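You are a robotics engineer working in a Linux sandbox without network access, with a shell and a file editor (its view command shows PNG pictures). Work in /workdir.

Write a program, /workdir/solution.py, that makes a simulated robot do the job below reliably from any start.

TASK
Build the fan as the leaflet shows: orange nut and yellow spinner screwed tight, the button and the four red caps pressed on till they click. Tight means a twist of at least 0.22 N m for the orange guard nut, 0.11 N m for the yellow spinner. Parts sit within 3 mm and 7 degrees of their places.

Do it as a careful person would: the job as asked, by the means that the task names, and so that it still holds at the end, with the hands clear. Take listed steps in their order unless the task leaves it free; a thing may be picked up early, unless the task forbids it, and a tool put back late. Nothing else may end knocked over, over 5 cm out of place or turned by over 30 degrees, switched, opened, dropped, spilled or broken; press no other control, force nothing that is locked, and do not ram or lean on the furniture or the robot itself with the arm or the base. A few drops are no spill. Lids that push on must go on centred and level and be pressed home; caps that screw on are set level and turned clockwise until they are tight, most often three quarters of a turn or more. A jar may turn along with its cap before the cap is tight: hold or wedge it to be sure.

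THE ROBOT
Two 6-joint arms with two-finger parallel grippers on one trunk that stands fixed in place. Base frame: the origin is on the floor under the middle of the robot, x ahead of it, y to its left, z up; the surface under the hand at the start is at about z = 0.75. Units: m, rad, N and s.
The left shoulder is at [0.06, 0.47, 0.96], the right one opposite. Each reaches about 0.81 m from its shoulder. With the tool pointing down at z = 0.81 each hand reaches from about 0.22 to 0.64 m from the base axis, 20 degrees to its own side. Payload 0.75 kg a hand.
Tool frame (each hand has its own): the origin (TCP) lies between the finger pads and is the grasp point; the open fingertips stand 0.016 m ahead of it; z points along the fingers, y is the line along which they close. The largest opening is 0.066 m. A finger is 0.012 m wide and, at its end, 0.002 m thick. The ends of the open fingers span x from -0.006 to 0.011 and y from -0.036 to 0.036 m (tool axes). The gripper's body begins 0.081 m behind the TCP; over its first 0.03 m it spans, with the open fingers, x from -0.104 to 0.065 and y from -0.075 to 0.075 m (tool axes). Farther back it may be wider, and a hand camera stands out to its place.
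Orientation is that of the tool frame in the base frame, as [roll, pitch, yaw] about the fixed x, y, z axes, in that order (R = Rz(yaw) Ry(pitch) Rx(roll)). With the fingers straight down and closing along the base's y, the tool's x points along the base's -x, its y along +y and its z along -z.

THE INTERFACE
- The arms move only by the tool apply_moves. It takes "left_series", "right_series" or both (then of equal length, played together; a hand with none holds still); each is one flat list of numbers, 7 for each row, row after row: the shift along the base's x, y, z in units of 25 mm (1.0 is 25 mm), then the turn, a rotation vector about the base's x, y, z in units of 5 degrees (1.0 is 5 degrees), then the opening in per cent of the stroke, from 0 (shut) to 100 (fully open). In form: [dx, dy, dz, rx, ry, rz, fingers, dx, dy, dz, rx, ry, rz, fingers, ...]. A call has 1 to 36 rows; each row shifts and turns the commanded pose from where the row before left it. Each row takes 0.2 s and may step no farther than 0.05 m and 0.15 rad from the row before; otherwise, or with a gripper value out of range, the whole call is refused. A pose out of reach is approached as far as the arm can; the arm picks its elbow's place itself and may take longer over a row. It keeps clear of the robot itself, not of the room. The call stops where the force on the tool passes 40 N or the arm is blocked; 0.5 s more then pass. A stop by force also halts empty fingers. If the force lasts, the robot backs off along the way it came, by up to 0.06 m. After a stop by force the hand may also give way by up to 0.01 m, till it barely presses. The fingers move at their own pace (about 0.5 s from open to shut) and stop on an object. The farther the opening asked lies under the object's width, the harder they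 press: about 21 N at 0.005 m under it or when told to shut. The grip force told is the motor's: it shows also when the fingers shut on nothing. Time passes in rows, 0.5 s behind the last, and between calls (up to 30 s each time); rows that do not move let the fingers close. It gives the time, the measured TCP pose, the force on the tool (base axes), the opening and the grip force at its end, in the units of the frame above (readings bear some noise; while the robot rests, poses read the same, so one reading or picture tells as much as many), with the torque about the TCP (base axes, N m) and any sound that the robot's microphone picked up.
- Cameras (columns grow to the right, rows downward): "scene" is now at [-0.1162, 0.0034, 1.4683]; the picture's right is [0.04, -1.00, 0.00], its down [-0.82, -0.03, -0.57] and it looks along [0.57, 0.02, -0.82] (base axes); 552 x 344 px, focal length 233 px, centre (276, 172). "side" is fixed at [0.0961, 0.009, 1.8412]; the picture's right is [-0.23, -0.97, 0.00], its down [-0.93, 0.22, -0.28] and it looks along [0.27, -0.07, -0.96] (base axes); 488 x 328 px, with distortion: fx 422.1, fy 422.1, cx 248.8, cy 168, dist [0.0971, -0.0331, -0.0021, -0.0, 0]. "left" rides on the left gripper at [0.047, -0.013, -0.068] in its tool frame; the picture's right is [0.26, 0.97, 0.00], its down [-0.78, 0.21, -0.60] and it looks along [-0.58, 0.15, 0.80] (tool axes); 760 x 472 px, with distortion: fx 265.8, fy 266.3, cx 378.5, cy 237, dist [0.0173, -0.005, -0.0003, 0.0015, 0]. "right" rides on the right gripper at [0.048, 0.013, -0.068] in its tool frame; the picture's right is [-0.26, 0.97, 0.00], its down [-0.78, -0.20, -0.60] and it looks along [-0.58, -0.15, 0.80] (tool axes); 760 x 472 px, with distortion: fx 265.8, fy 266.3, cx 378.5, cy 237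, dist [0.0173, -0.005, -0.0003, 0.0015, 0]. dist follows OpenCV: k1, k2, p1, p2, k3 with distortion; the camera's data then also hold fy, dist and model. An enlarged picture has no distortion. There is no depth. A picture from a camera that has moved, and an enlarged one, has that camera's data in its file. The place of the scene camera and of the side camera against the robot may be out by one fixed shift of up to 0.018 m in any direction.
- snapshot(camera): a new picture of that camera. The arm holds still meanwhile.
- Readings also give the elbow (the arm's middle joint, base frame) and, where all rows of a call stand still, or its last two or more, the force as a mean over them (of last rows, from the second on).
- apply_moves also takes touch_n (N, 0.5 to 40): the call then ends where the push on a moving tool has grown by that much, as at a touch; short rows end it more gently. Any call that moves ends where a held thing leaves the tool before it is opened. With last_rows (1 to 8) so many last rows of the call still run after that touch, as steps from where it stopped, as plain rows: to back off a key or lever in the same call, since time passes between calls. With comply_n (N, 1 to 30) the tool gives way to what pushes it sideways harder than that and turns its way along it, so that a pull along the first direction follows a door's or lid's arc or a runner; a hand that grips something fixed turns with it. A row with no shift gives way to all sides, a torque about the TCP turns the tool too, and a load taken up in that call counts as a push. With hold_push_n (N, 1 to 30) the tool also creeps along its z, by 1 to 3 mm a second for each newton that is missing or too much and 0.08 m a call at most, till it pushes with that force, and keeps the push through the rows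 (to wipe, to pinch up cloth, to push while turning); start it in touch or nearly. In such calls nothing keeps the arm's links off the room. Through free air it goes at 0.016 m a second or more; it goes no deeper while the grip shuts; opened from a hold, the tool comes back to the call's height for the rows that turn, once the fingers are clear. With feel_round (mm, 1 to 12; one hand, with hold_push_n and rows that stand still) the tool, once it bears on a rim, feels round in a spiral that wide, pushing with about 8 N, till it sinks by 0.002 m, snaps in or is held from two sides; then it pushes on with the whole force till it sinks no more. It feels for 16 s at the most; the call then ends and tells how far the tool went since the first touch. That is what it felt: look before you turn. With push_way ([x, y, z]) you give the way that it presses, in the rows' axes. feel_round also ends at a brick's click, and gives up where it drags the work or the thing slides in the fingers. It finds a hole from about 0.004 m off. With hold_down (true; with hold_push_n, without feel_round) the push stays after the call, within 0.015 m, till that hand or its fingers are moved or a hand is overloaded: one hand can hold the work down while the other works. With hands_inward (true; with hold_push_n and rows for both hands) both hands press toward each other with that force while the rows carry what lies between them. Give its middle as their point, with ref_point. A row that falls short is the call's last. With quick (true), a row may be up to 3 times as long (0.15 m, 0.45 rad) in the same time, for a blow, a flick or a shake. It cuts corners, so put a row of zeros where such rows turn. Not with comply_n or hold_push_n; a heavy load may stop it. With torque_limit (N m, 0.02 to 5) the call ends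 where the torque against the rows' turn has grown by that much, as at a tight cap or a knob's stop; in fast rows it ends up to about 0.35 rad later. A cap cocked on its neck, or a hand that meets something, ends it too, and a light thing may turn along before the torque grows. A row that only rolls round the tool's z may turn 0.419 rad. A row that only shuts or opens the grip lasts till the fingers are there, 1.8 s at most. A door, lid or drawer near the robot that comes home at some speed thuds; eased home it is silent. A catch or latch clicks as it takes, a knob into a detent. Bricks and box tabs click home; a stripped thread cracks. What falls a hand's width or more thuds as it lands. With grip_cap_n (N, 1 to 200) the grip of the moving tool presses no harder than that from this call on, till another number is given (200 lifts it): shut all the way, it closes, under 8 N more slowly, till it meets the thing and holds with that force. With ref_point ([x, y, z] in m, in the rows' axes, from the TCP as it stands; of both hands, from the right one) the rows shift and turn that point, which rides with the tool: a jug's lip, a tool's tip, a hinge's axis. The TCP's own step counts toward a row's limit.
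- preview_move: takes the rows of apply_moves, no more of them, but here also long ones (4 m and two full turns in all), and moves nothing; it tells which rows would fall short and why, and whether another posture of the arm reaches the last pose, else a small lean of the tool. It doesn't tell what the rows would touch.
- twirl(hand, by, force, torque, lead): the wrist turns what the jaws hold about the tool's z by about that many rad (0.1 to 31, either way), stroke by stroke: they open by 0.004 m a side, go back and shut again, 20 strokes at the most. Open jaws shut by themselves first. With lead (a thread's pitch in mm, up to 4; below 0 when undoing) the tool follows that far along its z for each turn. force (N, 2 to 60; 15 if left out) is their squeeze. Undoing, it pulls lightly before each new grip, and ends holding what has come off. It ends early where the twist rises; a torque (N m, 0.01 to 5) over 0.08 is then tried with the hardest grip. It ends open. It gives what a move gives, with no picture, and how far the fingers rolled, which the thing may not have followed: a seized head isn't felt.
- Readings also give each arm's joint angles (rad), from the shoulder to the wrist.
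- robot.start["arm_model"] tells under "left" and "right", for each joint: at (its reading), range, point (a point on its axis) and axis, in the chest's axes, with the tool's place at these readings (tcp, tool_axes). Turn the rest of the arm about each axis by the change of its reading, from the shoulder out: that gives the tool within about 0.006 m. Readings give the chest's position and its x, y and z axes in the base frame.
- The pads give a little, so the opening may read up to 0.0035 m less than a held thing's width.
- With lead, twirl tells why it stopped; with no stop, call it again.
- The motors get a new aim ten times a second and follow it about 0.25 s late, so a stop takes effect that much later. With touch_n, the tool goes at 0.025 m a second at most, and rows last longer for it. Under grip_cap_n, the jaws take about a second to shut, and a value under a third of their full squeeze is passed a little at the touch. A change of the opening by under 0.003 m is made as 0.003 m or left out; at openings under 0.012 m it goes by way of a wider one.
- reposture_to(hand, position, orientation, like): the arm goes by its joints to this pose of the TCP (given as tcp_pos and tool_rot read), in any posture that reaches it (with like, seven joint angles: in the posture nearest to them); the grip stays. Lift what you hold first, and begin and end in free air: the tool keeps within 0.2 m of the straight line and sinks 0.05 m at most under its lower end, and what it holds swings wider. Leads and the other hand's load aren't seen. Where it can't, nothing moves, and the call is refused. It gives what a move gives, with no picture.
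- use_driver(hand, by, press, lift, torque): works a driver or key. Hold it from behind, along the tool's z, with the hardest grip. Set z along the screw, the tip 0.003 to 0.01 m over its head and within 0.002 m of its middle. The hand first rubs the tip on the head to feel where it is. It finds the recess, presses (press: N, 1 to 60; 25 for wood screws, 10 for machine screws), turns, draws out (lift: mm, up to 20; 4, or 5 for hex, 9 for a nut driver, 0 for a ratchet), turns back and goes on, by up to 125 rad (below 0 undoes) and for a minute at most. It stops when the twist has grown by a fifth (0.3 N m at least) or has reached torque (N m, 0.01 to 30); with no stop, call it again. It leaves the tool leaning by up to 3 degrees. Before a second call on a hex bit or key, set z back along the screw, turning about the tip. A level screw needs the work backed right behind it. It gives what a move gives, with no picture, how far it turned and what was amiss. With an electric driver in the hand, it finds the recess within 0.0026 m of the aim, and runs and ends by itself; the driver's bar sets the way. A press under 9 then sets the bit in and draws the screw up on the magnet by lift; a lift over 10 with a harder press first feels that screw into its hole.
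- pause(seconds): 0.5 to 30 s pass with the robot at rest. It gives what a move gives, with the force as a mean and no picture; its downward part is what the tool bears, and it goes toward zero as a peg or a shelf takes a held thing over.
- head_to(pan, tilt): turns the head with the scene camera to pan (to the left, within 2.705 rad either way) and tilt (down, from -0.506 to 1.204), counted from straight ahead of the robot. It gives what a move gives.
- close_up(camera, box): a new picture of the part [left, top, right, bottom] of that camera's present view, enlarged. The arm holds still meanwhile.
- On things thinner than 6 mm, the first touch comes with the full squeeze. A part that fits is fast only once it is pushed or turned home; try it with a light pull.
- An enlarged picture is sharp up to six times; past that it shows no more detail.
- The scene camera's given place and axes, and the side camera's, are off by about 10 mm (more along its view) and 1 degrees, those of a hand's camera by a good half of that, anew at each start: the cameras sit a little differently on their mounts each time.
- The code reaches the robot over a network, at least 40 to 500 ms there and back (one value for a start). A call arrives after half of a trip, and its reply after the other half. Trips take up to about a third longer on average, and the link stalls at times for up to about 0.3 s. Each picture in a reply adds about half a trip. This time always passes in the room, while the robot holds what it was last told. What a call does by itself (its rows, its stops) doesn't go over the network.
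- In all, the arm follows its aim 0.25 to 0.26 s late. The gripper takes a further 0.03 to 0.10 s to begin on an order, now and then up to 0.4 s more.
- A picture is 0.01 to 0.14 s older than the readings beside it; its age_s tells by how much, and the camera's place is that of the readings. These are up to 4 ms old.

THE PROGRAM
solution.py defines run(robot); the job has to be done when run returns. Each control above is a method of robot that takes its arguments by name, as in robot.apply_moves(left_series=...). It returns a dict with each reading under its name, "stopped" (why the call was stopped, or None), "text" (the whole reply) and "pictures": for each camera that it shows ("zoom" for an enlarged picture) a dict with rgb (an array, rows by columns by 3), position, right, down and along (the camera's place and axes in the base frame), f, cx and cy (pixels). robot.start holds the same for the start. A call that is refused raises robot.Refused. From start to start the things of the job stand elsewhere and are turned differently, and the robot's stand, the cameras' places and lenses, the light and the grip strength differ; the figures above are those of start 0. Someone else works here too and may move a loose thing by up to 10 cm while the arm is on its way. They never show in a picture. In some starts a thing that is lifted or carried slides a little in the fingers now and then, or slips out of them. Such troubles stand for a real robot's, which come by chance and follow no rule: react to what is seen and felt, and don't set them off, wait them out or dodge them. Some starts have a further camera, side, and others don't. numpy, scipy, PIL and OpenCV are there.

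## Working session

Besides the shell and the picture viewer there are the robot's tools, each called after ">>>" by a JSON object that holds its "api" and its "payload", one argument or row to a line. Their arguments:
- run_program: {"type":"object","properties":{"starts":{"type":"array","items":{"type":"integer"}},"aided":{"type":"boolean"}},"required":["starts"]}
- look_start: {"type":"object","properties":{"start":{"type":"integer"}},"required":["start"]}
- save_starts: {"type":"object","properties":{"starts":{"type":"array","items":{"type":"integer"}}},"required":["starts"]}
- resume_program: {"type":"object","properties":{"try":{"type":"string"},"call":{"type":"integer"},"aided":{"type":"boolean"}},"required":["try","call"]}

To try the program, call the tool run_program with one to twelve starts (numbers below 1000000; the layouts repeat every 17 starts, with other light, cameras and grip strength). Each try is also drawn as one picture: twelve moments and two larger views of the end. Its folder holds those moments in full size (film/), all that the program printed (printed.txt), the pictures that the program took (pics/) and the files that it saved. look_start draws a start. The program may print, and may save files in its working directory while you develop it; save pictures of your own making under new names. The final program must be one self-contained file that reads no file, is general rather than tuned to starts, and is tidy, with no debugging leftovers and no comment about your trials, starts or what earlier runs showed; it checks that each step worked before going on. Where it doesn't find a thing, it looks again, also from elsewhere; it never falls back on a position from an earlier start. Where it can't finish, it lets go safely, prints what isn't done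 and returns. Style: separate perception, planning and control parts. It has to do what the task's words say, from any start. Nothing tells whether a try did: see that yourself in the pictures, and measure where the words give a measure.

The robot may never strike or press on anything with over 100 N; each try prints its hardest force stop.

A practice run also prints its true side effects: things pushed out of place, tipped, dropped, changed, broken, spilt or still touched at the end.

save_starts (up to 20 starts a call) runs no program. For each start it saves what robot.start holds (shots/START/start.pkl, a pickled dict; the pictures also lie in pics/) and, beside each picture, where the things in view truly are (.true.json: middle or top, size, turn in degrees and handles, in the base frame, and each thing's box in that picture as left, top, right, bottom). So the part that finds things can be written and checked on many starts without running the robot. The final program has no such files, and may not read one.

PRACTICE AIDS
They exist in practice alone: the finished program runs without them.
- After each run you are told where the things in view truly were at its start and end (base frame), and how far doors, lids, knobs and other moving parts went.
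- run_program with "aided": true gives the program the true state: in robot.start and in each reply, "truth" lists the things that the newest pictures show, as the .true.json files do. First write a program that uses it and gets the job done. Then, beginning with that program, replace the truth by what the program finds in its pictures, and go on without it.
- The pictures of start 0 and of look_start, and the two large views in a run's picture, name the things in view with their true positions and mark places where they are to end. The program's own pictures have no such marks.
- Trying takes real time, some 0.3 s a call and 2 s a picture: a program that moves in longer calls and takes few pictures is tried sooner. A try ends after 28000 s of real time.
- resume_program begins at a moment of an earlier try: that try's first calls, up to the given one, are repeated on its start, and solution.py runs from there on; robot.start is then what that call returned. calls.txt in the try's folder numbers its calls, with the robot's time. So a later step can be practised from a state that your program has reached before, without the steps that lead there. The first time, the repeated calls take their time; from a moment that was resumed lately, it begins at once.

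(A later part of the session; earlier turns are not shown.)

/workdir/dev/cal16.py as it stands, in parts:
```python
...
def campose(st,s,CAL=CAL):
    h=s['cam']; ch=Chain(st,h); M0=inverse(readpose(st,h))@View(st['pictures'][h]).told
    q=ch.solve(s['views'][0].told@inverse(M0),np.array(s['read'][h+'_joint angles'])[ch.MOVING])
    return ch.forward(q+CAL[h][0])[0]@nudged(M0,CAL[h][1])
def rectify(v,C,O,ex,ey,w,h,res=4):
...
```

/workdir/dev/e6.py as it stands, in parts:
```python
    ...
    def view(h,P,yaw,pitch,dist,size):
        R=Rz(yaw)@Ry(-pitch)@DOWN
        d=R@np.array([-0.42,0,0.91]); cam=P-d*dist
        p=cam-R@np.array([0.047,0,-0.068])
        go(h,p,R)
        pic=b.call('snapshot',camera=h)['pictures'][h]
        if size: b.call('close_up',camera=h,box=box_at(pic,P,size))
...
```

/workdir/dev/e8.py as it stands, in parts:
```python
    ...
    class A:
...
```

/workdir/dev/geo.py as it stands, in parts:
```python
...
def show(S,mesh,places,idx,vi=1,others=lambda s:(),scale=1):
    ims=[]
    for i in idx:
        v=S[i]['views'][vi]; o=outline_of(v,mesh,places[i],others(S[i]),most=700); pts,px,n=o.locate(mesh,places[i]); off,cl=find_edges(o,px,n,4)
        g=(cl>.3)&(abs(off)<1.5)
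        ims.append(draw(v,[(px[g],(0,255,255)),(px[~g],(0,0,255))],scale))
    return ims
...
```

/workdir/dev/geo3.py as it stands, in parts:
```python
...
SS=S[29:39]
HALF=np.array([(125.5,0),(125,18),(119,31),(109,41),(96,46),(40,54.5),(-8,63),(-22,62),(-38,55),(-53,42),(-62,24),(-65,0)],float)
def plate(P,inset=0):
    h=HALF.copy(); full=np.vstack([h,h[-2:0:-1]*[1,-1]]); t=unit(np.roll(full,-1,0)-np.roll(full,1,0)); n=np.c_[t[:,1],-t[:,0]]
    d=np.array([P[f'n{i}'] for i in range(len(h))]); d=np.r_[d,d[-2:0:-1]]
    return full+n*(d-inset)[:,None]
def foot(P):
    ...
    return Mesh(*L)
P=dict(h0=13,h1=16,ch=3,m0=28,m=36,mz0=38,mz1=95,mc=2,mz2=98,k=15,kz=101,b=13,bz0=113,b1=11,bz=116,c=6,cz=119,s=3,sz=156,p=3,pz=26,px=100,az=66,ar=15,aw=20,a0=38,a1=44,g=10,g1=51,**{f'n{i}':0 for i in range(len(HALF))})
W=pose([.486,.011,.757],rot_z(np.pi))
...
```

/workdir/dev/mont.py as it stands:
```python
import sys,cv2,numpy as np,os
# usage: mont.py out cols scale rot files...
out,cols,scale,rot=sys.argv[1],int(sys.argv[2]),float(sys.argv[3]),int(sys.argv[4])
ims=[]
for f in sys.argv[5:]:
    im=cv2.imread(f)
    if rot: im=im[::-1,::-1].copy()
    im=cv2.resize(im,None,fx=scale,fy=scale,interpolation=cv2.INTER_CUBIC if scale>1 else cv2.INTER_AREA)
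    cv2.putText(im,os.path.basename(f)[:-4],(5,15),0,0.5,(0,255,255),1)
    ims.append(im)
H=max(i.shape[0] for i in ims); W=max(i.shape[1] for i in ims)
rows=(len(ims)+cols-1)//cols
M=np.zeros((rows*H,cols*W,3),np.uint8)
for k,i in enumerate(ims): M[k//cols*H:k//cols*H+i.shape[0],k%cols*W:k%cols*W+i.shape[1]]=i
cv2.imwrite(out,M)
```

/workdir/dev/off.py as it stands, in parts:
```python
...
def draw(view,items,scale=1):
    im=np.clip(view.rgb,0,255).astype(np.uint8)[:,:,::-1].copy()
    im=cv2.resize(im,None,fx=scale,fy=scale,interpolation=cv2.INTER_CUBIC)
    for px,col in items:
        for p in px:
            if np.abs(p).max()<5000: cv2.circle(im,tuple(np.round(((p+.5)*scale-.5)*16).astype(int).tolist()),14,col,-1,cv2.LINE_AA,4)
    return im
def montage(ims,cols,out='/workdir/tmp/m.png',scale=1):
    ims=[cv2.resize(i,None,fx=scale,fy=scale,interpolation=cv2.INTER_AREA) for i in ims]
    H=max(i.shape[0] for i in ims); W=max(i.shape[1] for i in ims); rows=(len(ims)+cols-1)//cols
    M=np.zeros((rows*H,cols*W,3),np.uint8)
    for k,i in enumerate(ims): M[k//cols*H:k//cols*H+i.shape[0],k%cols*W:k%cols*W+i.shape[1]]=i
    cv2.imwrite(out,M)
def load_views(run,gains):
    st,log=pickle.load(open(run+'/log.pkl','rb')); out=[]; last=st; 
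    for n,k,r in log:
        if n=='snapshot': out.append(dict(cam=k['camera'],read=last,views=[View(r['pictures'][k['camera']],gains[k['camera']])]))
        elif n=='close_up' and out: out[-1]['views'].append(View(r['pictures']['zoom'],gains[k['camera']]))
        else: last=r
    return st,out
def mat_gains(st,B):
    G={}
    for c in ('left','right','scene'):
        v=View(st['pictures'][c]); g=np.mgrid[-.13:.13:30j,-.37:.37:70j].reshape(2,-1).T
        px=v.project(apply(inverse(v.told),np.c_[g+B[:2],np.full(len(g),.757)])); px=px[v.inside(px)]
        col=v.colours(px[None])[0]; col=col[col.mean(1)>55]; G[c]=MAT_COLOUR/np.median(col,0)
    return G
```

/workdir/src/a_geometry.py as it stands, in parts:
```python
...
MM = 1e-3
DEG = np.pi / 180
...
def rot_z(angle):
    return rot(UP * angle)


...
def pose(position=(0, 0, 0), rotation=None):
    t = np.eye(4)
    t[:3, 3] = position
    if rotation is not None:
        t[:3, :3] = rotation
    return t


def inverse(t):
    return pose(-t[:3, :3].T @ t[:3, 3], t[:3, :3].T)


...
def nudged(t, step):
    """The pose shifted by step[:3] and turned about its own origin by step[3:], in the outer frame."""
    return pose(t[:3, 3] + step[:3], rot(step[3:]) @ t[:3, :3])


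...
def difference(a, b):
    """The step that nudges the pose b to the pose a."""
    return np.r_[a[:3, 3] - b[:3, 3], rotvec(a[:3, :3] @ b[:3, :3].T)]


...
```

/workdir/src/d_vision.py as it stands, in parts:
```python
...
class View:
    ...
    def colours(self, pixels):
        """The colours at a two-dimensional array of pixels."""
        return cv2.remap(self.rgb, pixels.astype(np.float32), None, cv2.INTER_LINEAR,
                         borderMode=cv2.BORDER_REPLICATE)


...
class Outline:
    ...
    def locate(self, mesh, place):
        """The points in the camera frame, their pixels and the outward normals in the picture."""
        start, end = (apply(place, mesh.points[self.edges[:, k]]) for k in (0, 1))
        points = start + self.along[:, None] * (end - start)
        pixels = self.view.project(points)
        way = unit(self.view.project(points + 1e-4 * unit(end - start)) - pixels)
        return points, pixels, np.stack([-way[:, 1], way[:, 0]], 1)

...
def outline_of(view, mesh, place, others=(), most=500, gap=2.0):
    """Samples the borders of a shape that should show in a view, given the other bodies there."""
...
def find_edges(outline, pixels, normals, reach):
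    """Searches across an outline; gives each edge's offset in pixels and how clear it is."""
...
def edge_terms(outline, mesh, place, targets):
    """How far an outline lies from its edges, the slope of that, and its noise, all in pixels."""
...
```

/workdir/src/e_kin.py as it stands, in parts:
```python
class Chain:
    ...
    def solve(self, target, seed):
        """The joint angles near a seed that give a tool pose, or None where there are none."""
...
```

View /workdir/tmp/m.png

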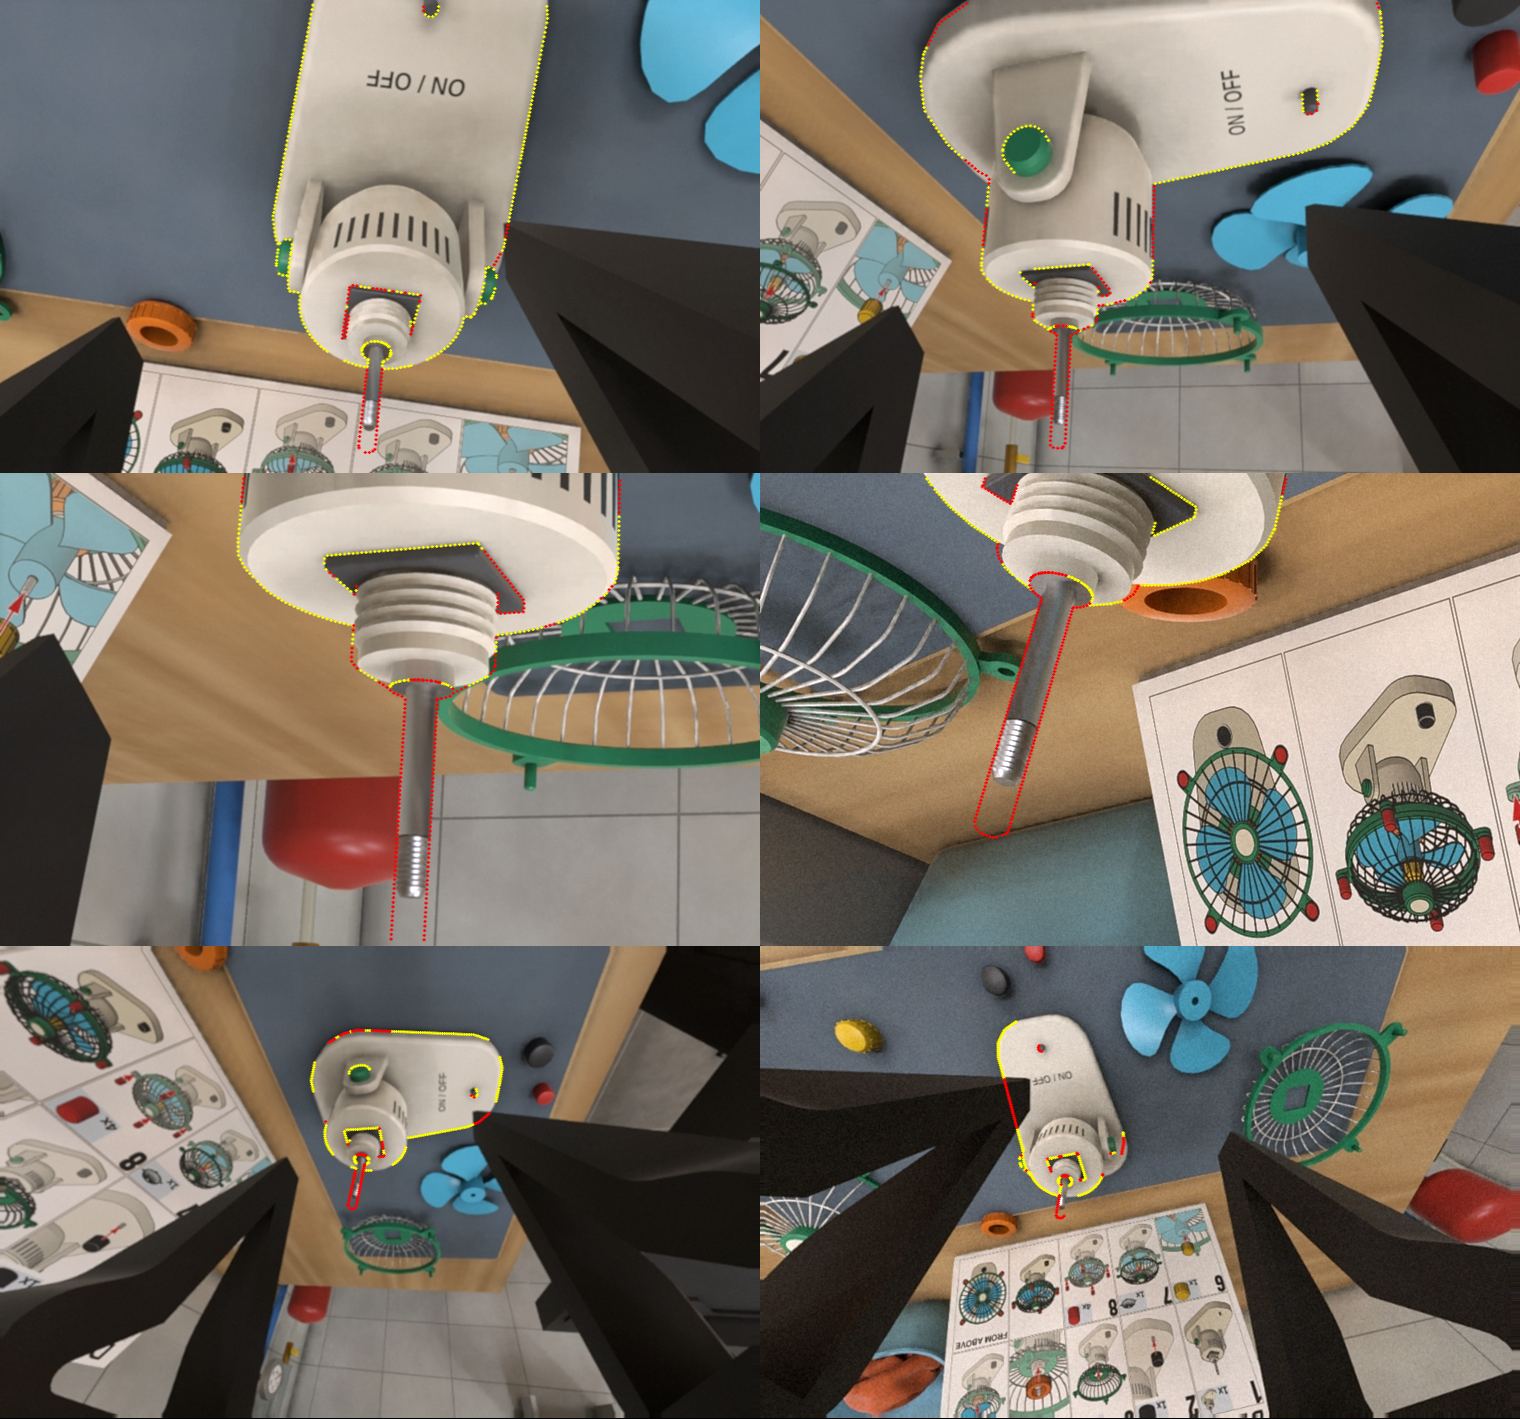

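```bash
cd /workdir && cat >> dev/cal16.py <<'E'
def bundle2(S,build,P,free,Cs,W,iters=4,reach=1.5*MM,others=lambda s:(),sd=(.5*MM,.1*DEG),wsd=[2*MM,2*MM,.3*MM,.002,.002,.1],edges=None):
    """camera poses Cs with priors, common world pose W"""
    P=dict(P); C0=list(Cs); Cs=list(Cs); W0=W; nf=len(free); edges=edges or find_edges
    for it in range(iters):
        mesh=build(P); obs=[]
        for i,s in enumerate(S):
            for v in s['views']:
                pl=inverse(Cs[i])@W; o=outline_of(v,mesh,pl,others(s),most=900)
                if len(o.edges)<5: continue
                pts,px,n=o.locate(mesh,pl)
                off,cl=edges(o,px,n,int(max(2,reach*v.f/np.median(pts[:,2]))))
                obs.append((i,o,px+off[:,None]*n,cl))
        for inner in range(4):
            mesh=build(P); alt=[build({**P,k:P[k]+0.01}) for k in free]
            n=nf+6*len(S)+6; A=np.eye(n)*1e-3; b=np.zeros(n); allm=[]; E=np.eye(6)*1e-5
            for i,o,t,cl in obs:
                pl=inverse(Cs[i])@W; m,J,no=edge_terms(o,mesh,pl,t)
                G=np.array([(m-edge_terms(o,a,pl,t)[0])/0.01 for a in alt]).reshape(nf,len(m)).T
                JC=np.array([difference(inverse(nudged(Cs[i],e))@W,pl)/1e-5 for e in E]).T
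                JW=np.array([difference(inverse(Cs[i])@nudged(W,e),pl)/1e-5 for e in E]).T
                w=cl/(1+(m/(no*(4 if it<iters-2 else 2)))**2)**2/no**2*0.3
                idx=np.r_[np.arange(nf),nf+6*i+np.arange(6),n-6+np.arange(6)]; JJ=np.c_[G,J@JC,J@JW]
                A[np.ix_(idx,idx)]+=JJ.T@(JJ*w[:,None]); b[idx]+=JJ.T@(w*m); allm.append((m/no)[cl>.5])
            A[np.arange(nf),np.arange(nf)]+=1.0
            for i in range(len(S)):
                idx=nf+6*i+np.arange(6); w=1/np.repeat(sd,3)**2; A[idx,idx]+=w; b[idx]+=w*difference(C0[i],Cs[i])
            idx=n-6+np.arange(6); w=1/np.array(wsd)**2; A[idx,idx]+=w; b[idx]+=w*difference(W0,W)
            x=np.linalg.solve(A,b)
            for k,d in zip(free,x): P[k]+=d
            for i in range(len(S)): Cs[i]=nudged(Cs[i],x[nf+6*i:][:6])
            W=nudged(W,x[-6:])
    s_=np.sqrt(np.diag(np.linalg.inv(A)))
    print('med',np.median(np.abs(np.concatenate(allm))),' '.join(f'{k}={P[k]:.2f}({s:.2f})' for k,s in zip(free,s_)))
    print('W',difference(W,W0)*[1e3,1e3,1e3,57,57,57],'cam rms',np.sqrt(np.mean([difference(a,b)**2 for a,b in zip(Cs,C0)],0))*[1e3,1e3,1e3,57,57,57])
    return P,[inverse(c)@W for c in Cs],W
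def grad_edges(o,px,n,reach):
    off,cl=find_edges(o,px,n,reach)
    steps=np.arange(-reach-1,reach+2); line=px[:,None]+steps[None,:,None]*n[:,None]; side=(n[:,::-1]*[1,-1])[:,None]
    rgb=sum(o.view.colours(line+k*side) for k in (-1.2,0,1.2))/3; ch=np.linalg.norm(rgb[:,2:]-rgb[:,:-2],axis=2)
    k=np.argmax(ch*(1-.5*(steps[1:-1]/(reach+1))**2),1); st=o.inner==STEEL
    off[st]=steps[1:-1][k][st]; cl[st]=np.clip(ch.max(1)/40,0,1)[st]
    return off,cl
E
python - <<'E'
s=open('/workdir/dev/geo3.py').read()
i=s.index('P=dict(h0')
s=s[:i]+'''P=dict(h0=13,h1=16,ch=2,m0=28,m=37,mz0=38,mz1=95,mc=2,mz2=97,k=15,kz=99.5,b=13.5,bz0=113,b1=12.5,bz=115,c=6,cz=118,s=3,sz=156,p=3,pz=26,px=100,az=62,ar=16,aw=20,a0=38,a1=44,g=8.7,g1=52,**{f'n{i}':0 for i in range(len(HALF))})
W=pose([.486,.011,.757],rot_z(np.pi))
Cs=[campose(st,s) for s in SS]
free=[k for k in P if k not in ('m0','mz0')]
P,places,W=bundle2(SS,foot,P,free,Cs,W,iters=4,reach=3*MM,edges=grad_edges)
P,places,W=bundle2(SS,foot,P,free,Cs,W,iters=6,edges=grad_edges)
print(W);print(plate(P)[:12].round(1).tolist())
montage(show(SS,foot(P),places,[0,3],1)+show(SS,foot(P),places,[3,8,5,7],2),2)
pickle.dump((P,places),open('tmp/geo3.pkl','wb'))
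'''
open('/workdir/dev/geo3.py','w').write(s)
E
python dev/geo3.py
```

```text
med 0.7031552240687708 h0=13.16(0.20) h1=15.82(0.15) ch=1.76(0.12) m=36.27(0.03) mz1=88.40(0.12) mc=2.09(0.04) mz2=90.51(0.12) k=14.87(0.02) kz=92.94(0.13) b=13.60(0.02) bz0=107.11(0.17) b1=8.35(0.23) bz=112.61(0.13) c=6.00(0.01) cz=112.62(0.13) s=2.94(0.01) sz=151.55(0.15) p=2.88(0.04) pz=25.47(0.23) px=100.55(0.10) az=58.35(0.12) ar=15.81(0.05) aw=19.19(0.21) a0=37.09(1.00) a1=43.86(0.04) g=8.56(0.03) g1=51.17(0.05) n0=0.14(0.13) n1=0.13(0.12) n2=1.16(0.12) n3=1.30(0.11) n4=0.76(0.07) n5=0.98(0.06) n6=-0.09(0.08) n7=-0.82(0.13) n8=0.45(0.15) n9=1.21(0.11) n10=2.15(0.12) n11=1.88(0.13)
W [ 0.01  -0.923  2.084 -0.162 -0.157  0.082] cam rms [0.662 0.898 0.857 0.169 0.145 0.093]
med 0.5732903369130173 h0=12.69(0.19) h1=15.14(0.14) ch=1.47(0.11) m=36.19(0.03) mz1=87.71(0.12) mc=2.07(0.04) mz2=89.82(0.11) k=14.83(0.02) kz=92.23(0.12) b=13.56(0.02) bz0=106.98(0.13) b1=5.99(0.02) bz=111.85(0.12) c=6.00(0.02) cz=111.86(0.13) s=2.92(0.01) sz=150.76(0.15) p=2.87(0.04) pz=25.00(0.23) px=100.36(0.10) az=57.75(0.11) ar=15.76(0.05) aw=19.15(0.22) a0=37.09(1.00) a1=43.76(0.04) g=8.54(0.03) g1=51.06(0.05) n0=-0.12(0.13) n1=-0.15(0.12) n2=0.85(0.12) n3=0.99(0.11) n4=0.63(0.07) n5=0.86(0.06) n6=-0.22(0.08) n7=-0.70(0.12) n8=0.62(0.12) n9=1.02(0.11) n10=1.85(0.12) n11=1.80(0.14)
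W [-0.244 -0.047  1.338 -0.004 -0.042 -0.014] cam rms [0.607 0.685 0.742 0.16  0.119 0.086]
[[-1.     0.001 -0.003  0.486]
 [-0.001 -1.     0.003  0.01 ]
 [-0.003  0.003  1.     0.76 ]
 [ 0.     0.     0.     1.   ]]
[[125.4, 0.0], [124.9, 18.0], [119.7, 31.5], [109.5, 41.8], [96.1, 46.6], [40.1, 55.3], [-8.0, 62.8], [-21.8, 61.3], [-38.3, 55.5], [-53.8, 42.6], [-63.8, 24.5], [-66.8, 0.0]]
```

View /workdir/tmp/m.png

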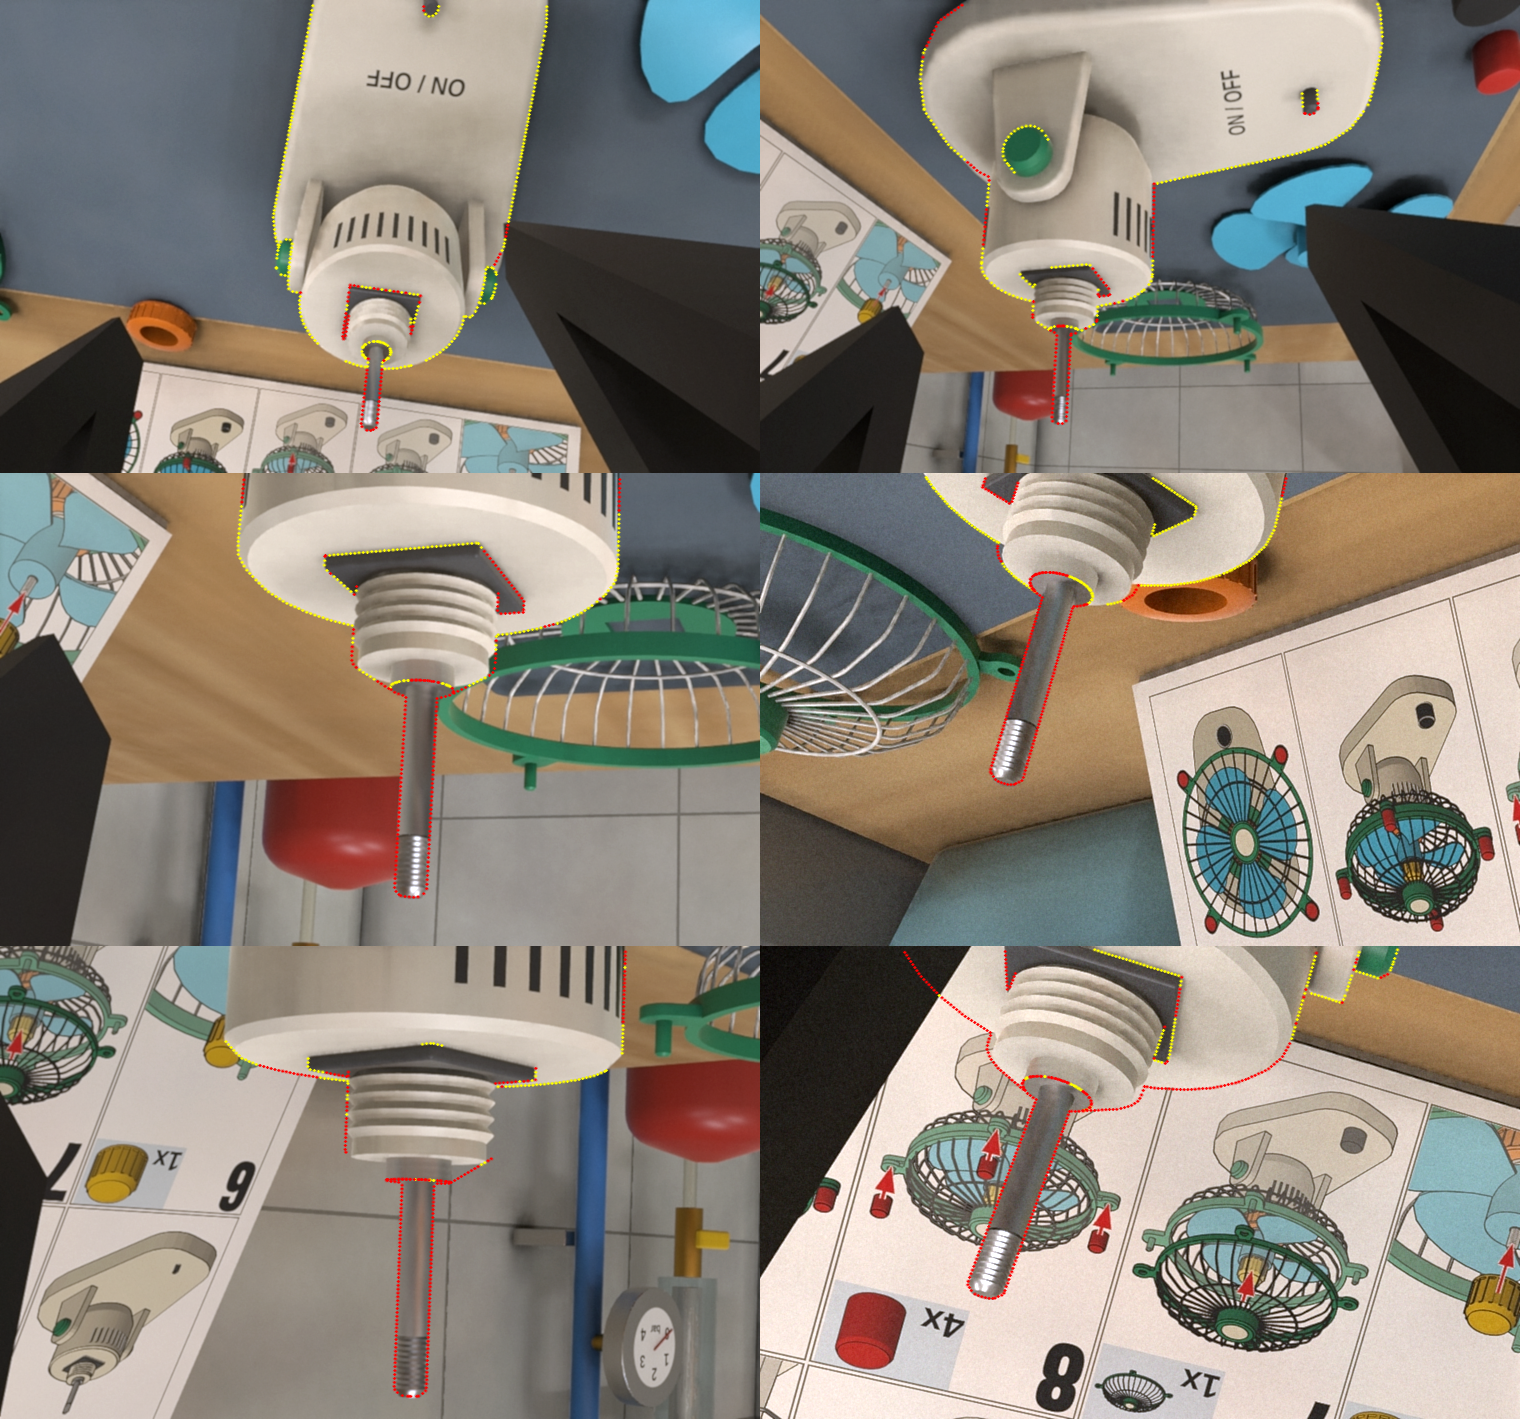

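```bash
cd /workdir && cat > dev/v3.py <<'E'
exec(open('/workdir/dev/cal16.py').read())
st,S=load_views('runs/008_start16',mat_gains(pickle.load(open('runs/008_start16/log.pkl','rb'))[0],[.445,.01]))
ims=[draw(S[i]['views'][1],[])[::-1,::-1].copy() for i in (13,14,15,16)]
ims+=[rectify(S[i]['views'][1],campose(st,S[i]),np.array([.37,.165,.757+.008]),[1,0,0],[0,1,0],160,150,4) for i in (13,14)]
montage(ims,2)
E
python dev/v3.py; cp tmp/m.png tmp/m1.png; ls runs/005_start0/pics | grep zoom.png; python dev/mont.py tmp/m2.png 3 0.65 1 runs/005_start0/pics/*zoom.png; cat runs/005_start0/solution.py | tail -32
```

```text
004_zoom.png
005_zoom.png
006_zoom.png
007_zoom.png
008_zoom.png
009_zoom.png
013_zoom.png
014_zoom.png
017_zoom.png
018_zoom.png
023_zoom.png
024_zoom.png
028_zoom.png
031_zoom.png
034_zoom.png
038_zoom.png
042_zoom.png
045_zoom.png
    v=np.array(P)-pic['position']
    z=v@pic['along']; u=pic['cx']+pic['f']*(v@pic['right'])/z; w=pic['cy']+pic['f']*(v@pic['down'])/z
    h=pic['f']*size/z/2
    H,W=pic['rgb'].shape[:2]
    return [int(max(0,u-h*W/H)),int(max(0,w-h)),int(min(W,u+h*W/H)),int(min(H,w+h))]
def run(robot):
    b=Bot(robot)
    T={}
    for t in robot.start['truth']: T.setdefault(t['name'],[]).append(t)
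    def c(n,i=0): return np.array(T[n][i]['centre'])
    r=b.goto('left',[0.3,0.33,1.05],DOWN)
    r=b.goto('right',[0.3,-0.35,1.05],DOWN)
    pic=b.call('snapshot',camera='scene')['pictures']['scene']
    for n,s in (('rear guard',.2),('blue propeller',.2),('front guard',.2),('fan foot with motor',.25),('orange guard nut',.2),('yellow spinner',.2)):
        b.call('close_up',camera='scene',box=box_at(pic,c(n),s))
    def look(h,P,s,d,R=DOWN,small=None):
        # camera straight above
        b.goto(h,P+np.array([0.047+d[0],d[1],d[2]]),R)
        pic=b.call('snapshot',camera=h)['pictures'][h]
        b.call('close_up',camera=h,box=box_at(pic,P,s))
        if small: b.call('close_up',camera=h,box=box_at(pic,P,small))
    look('left',c('rear guard'),0.2,[0,0,0.15],small=0.08)
    look('left',c('blue propeller'),0.16,[0,0,0.12],small=0.06)
    r=b.goto('left',[0.3,0.33,1.05],DOWN)
    look('right',c('front guard'),0.2,[0,0,0.15],small=0.08)
    look('right',c('orange guard nut'),0.08,[-0.1,0,0.07])
    look('right',c('black push button'),0.06,[-0.07,0,0.05])
    look('right',c('yellow spinner'),0.08,[-0.04,0,0.06])
    look('right',c('red guard cap',0),0.06,[-0.04,0,0.06],R=Rz(0.7)@DOWN)
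    look('right',c('red guard cap',0),0.06,[-0.08,0.04,0.06],R=Rz(-0.7)@DOWN)
    look('right',c('red guard cap',2),0.06,[-0.06,0,0.06])
    b.save()
```

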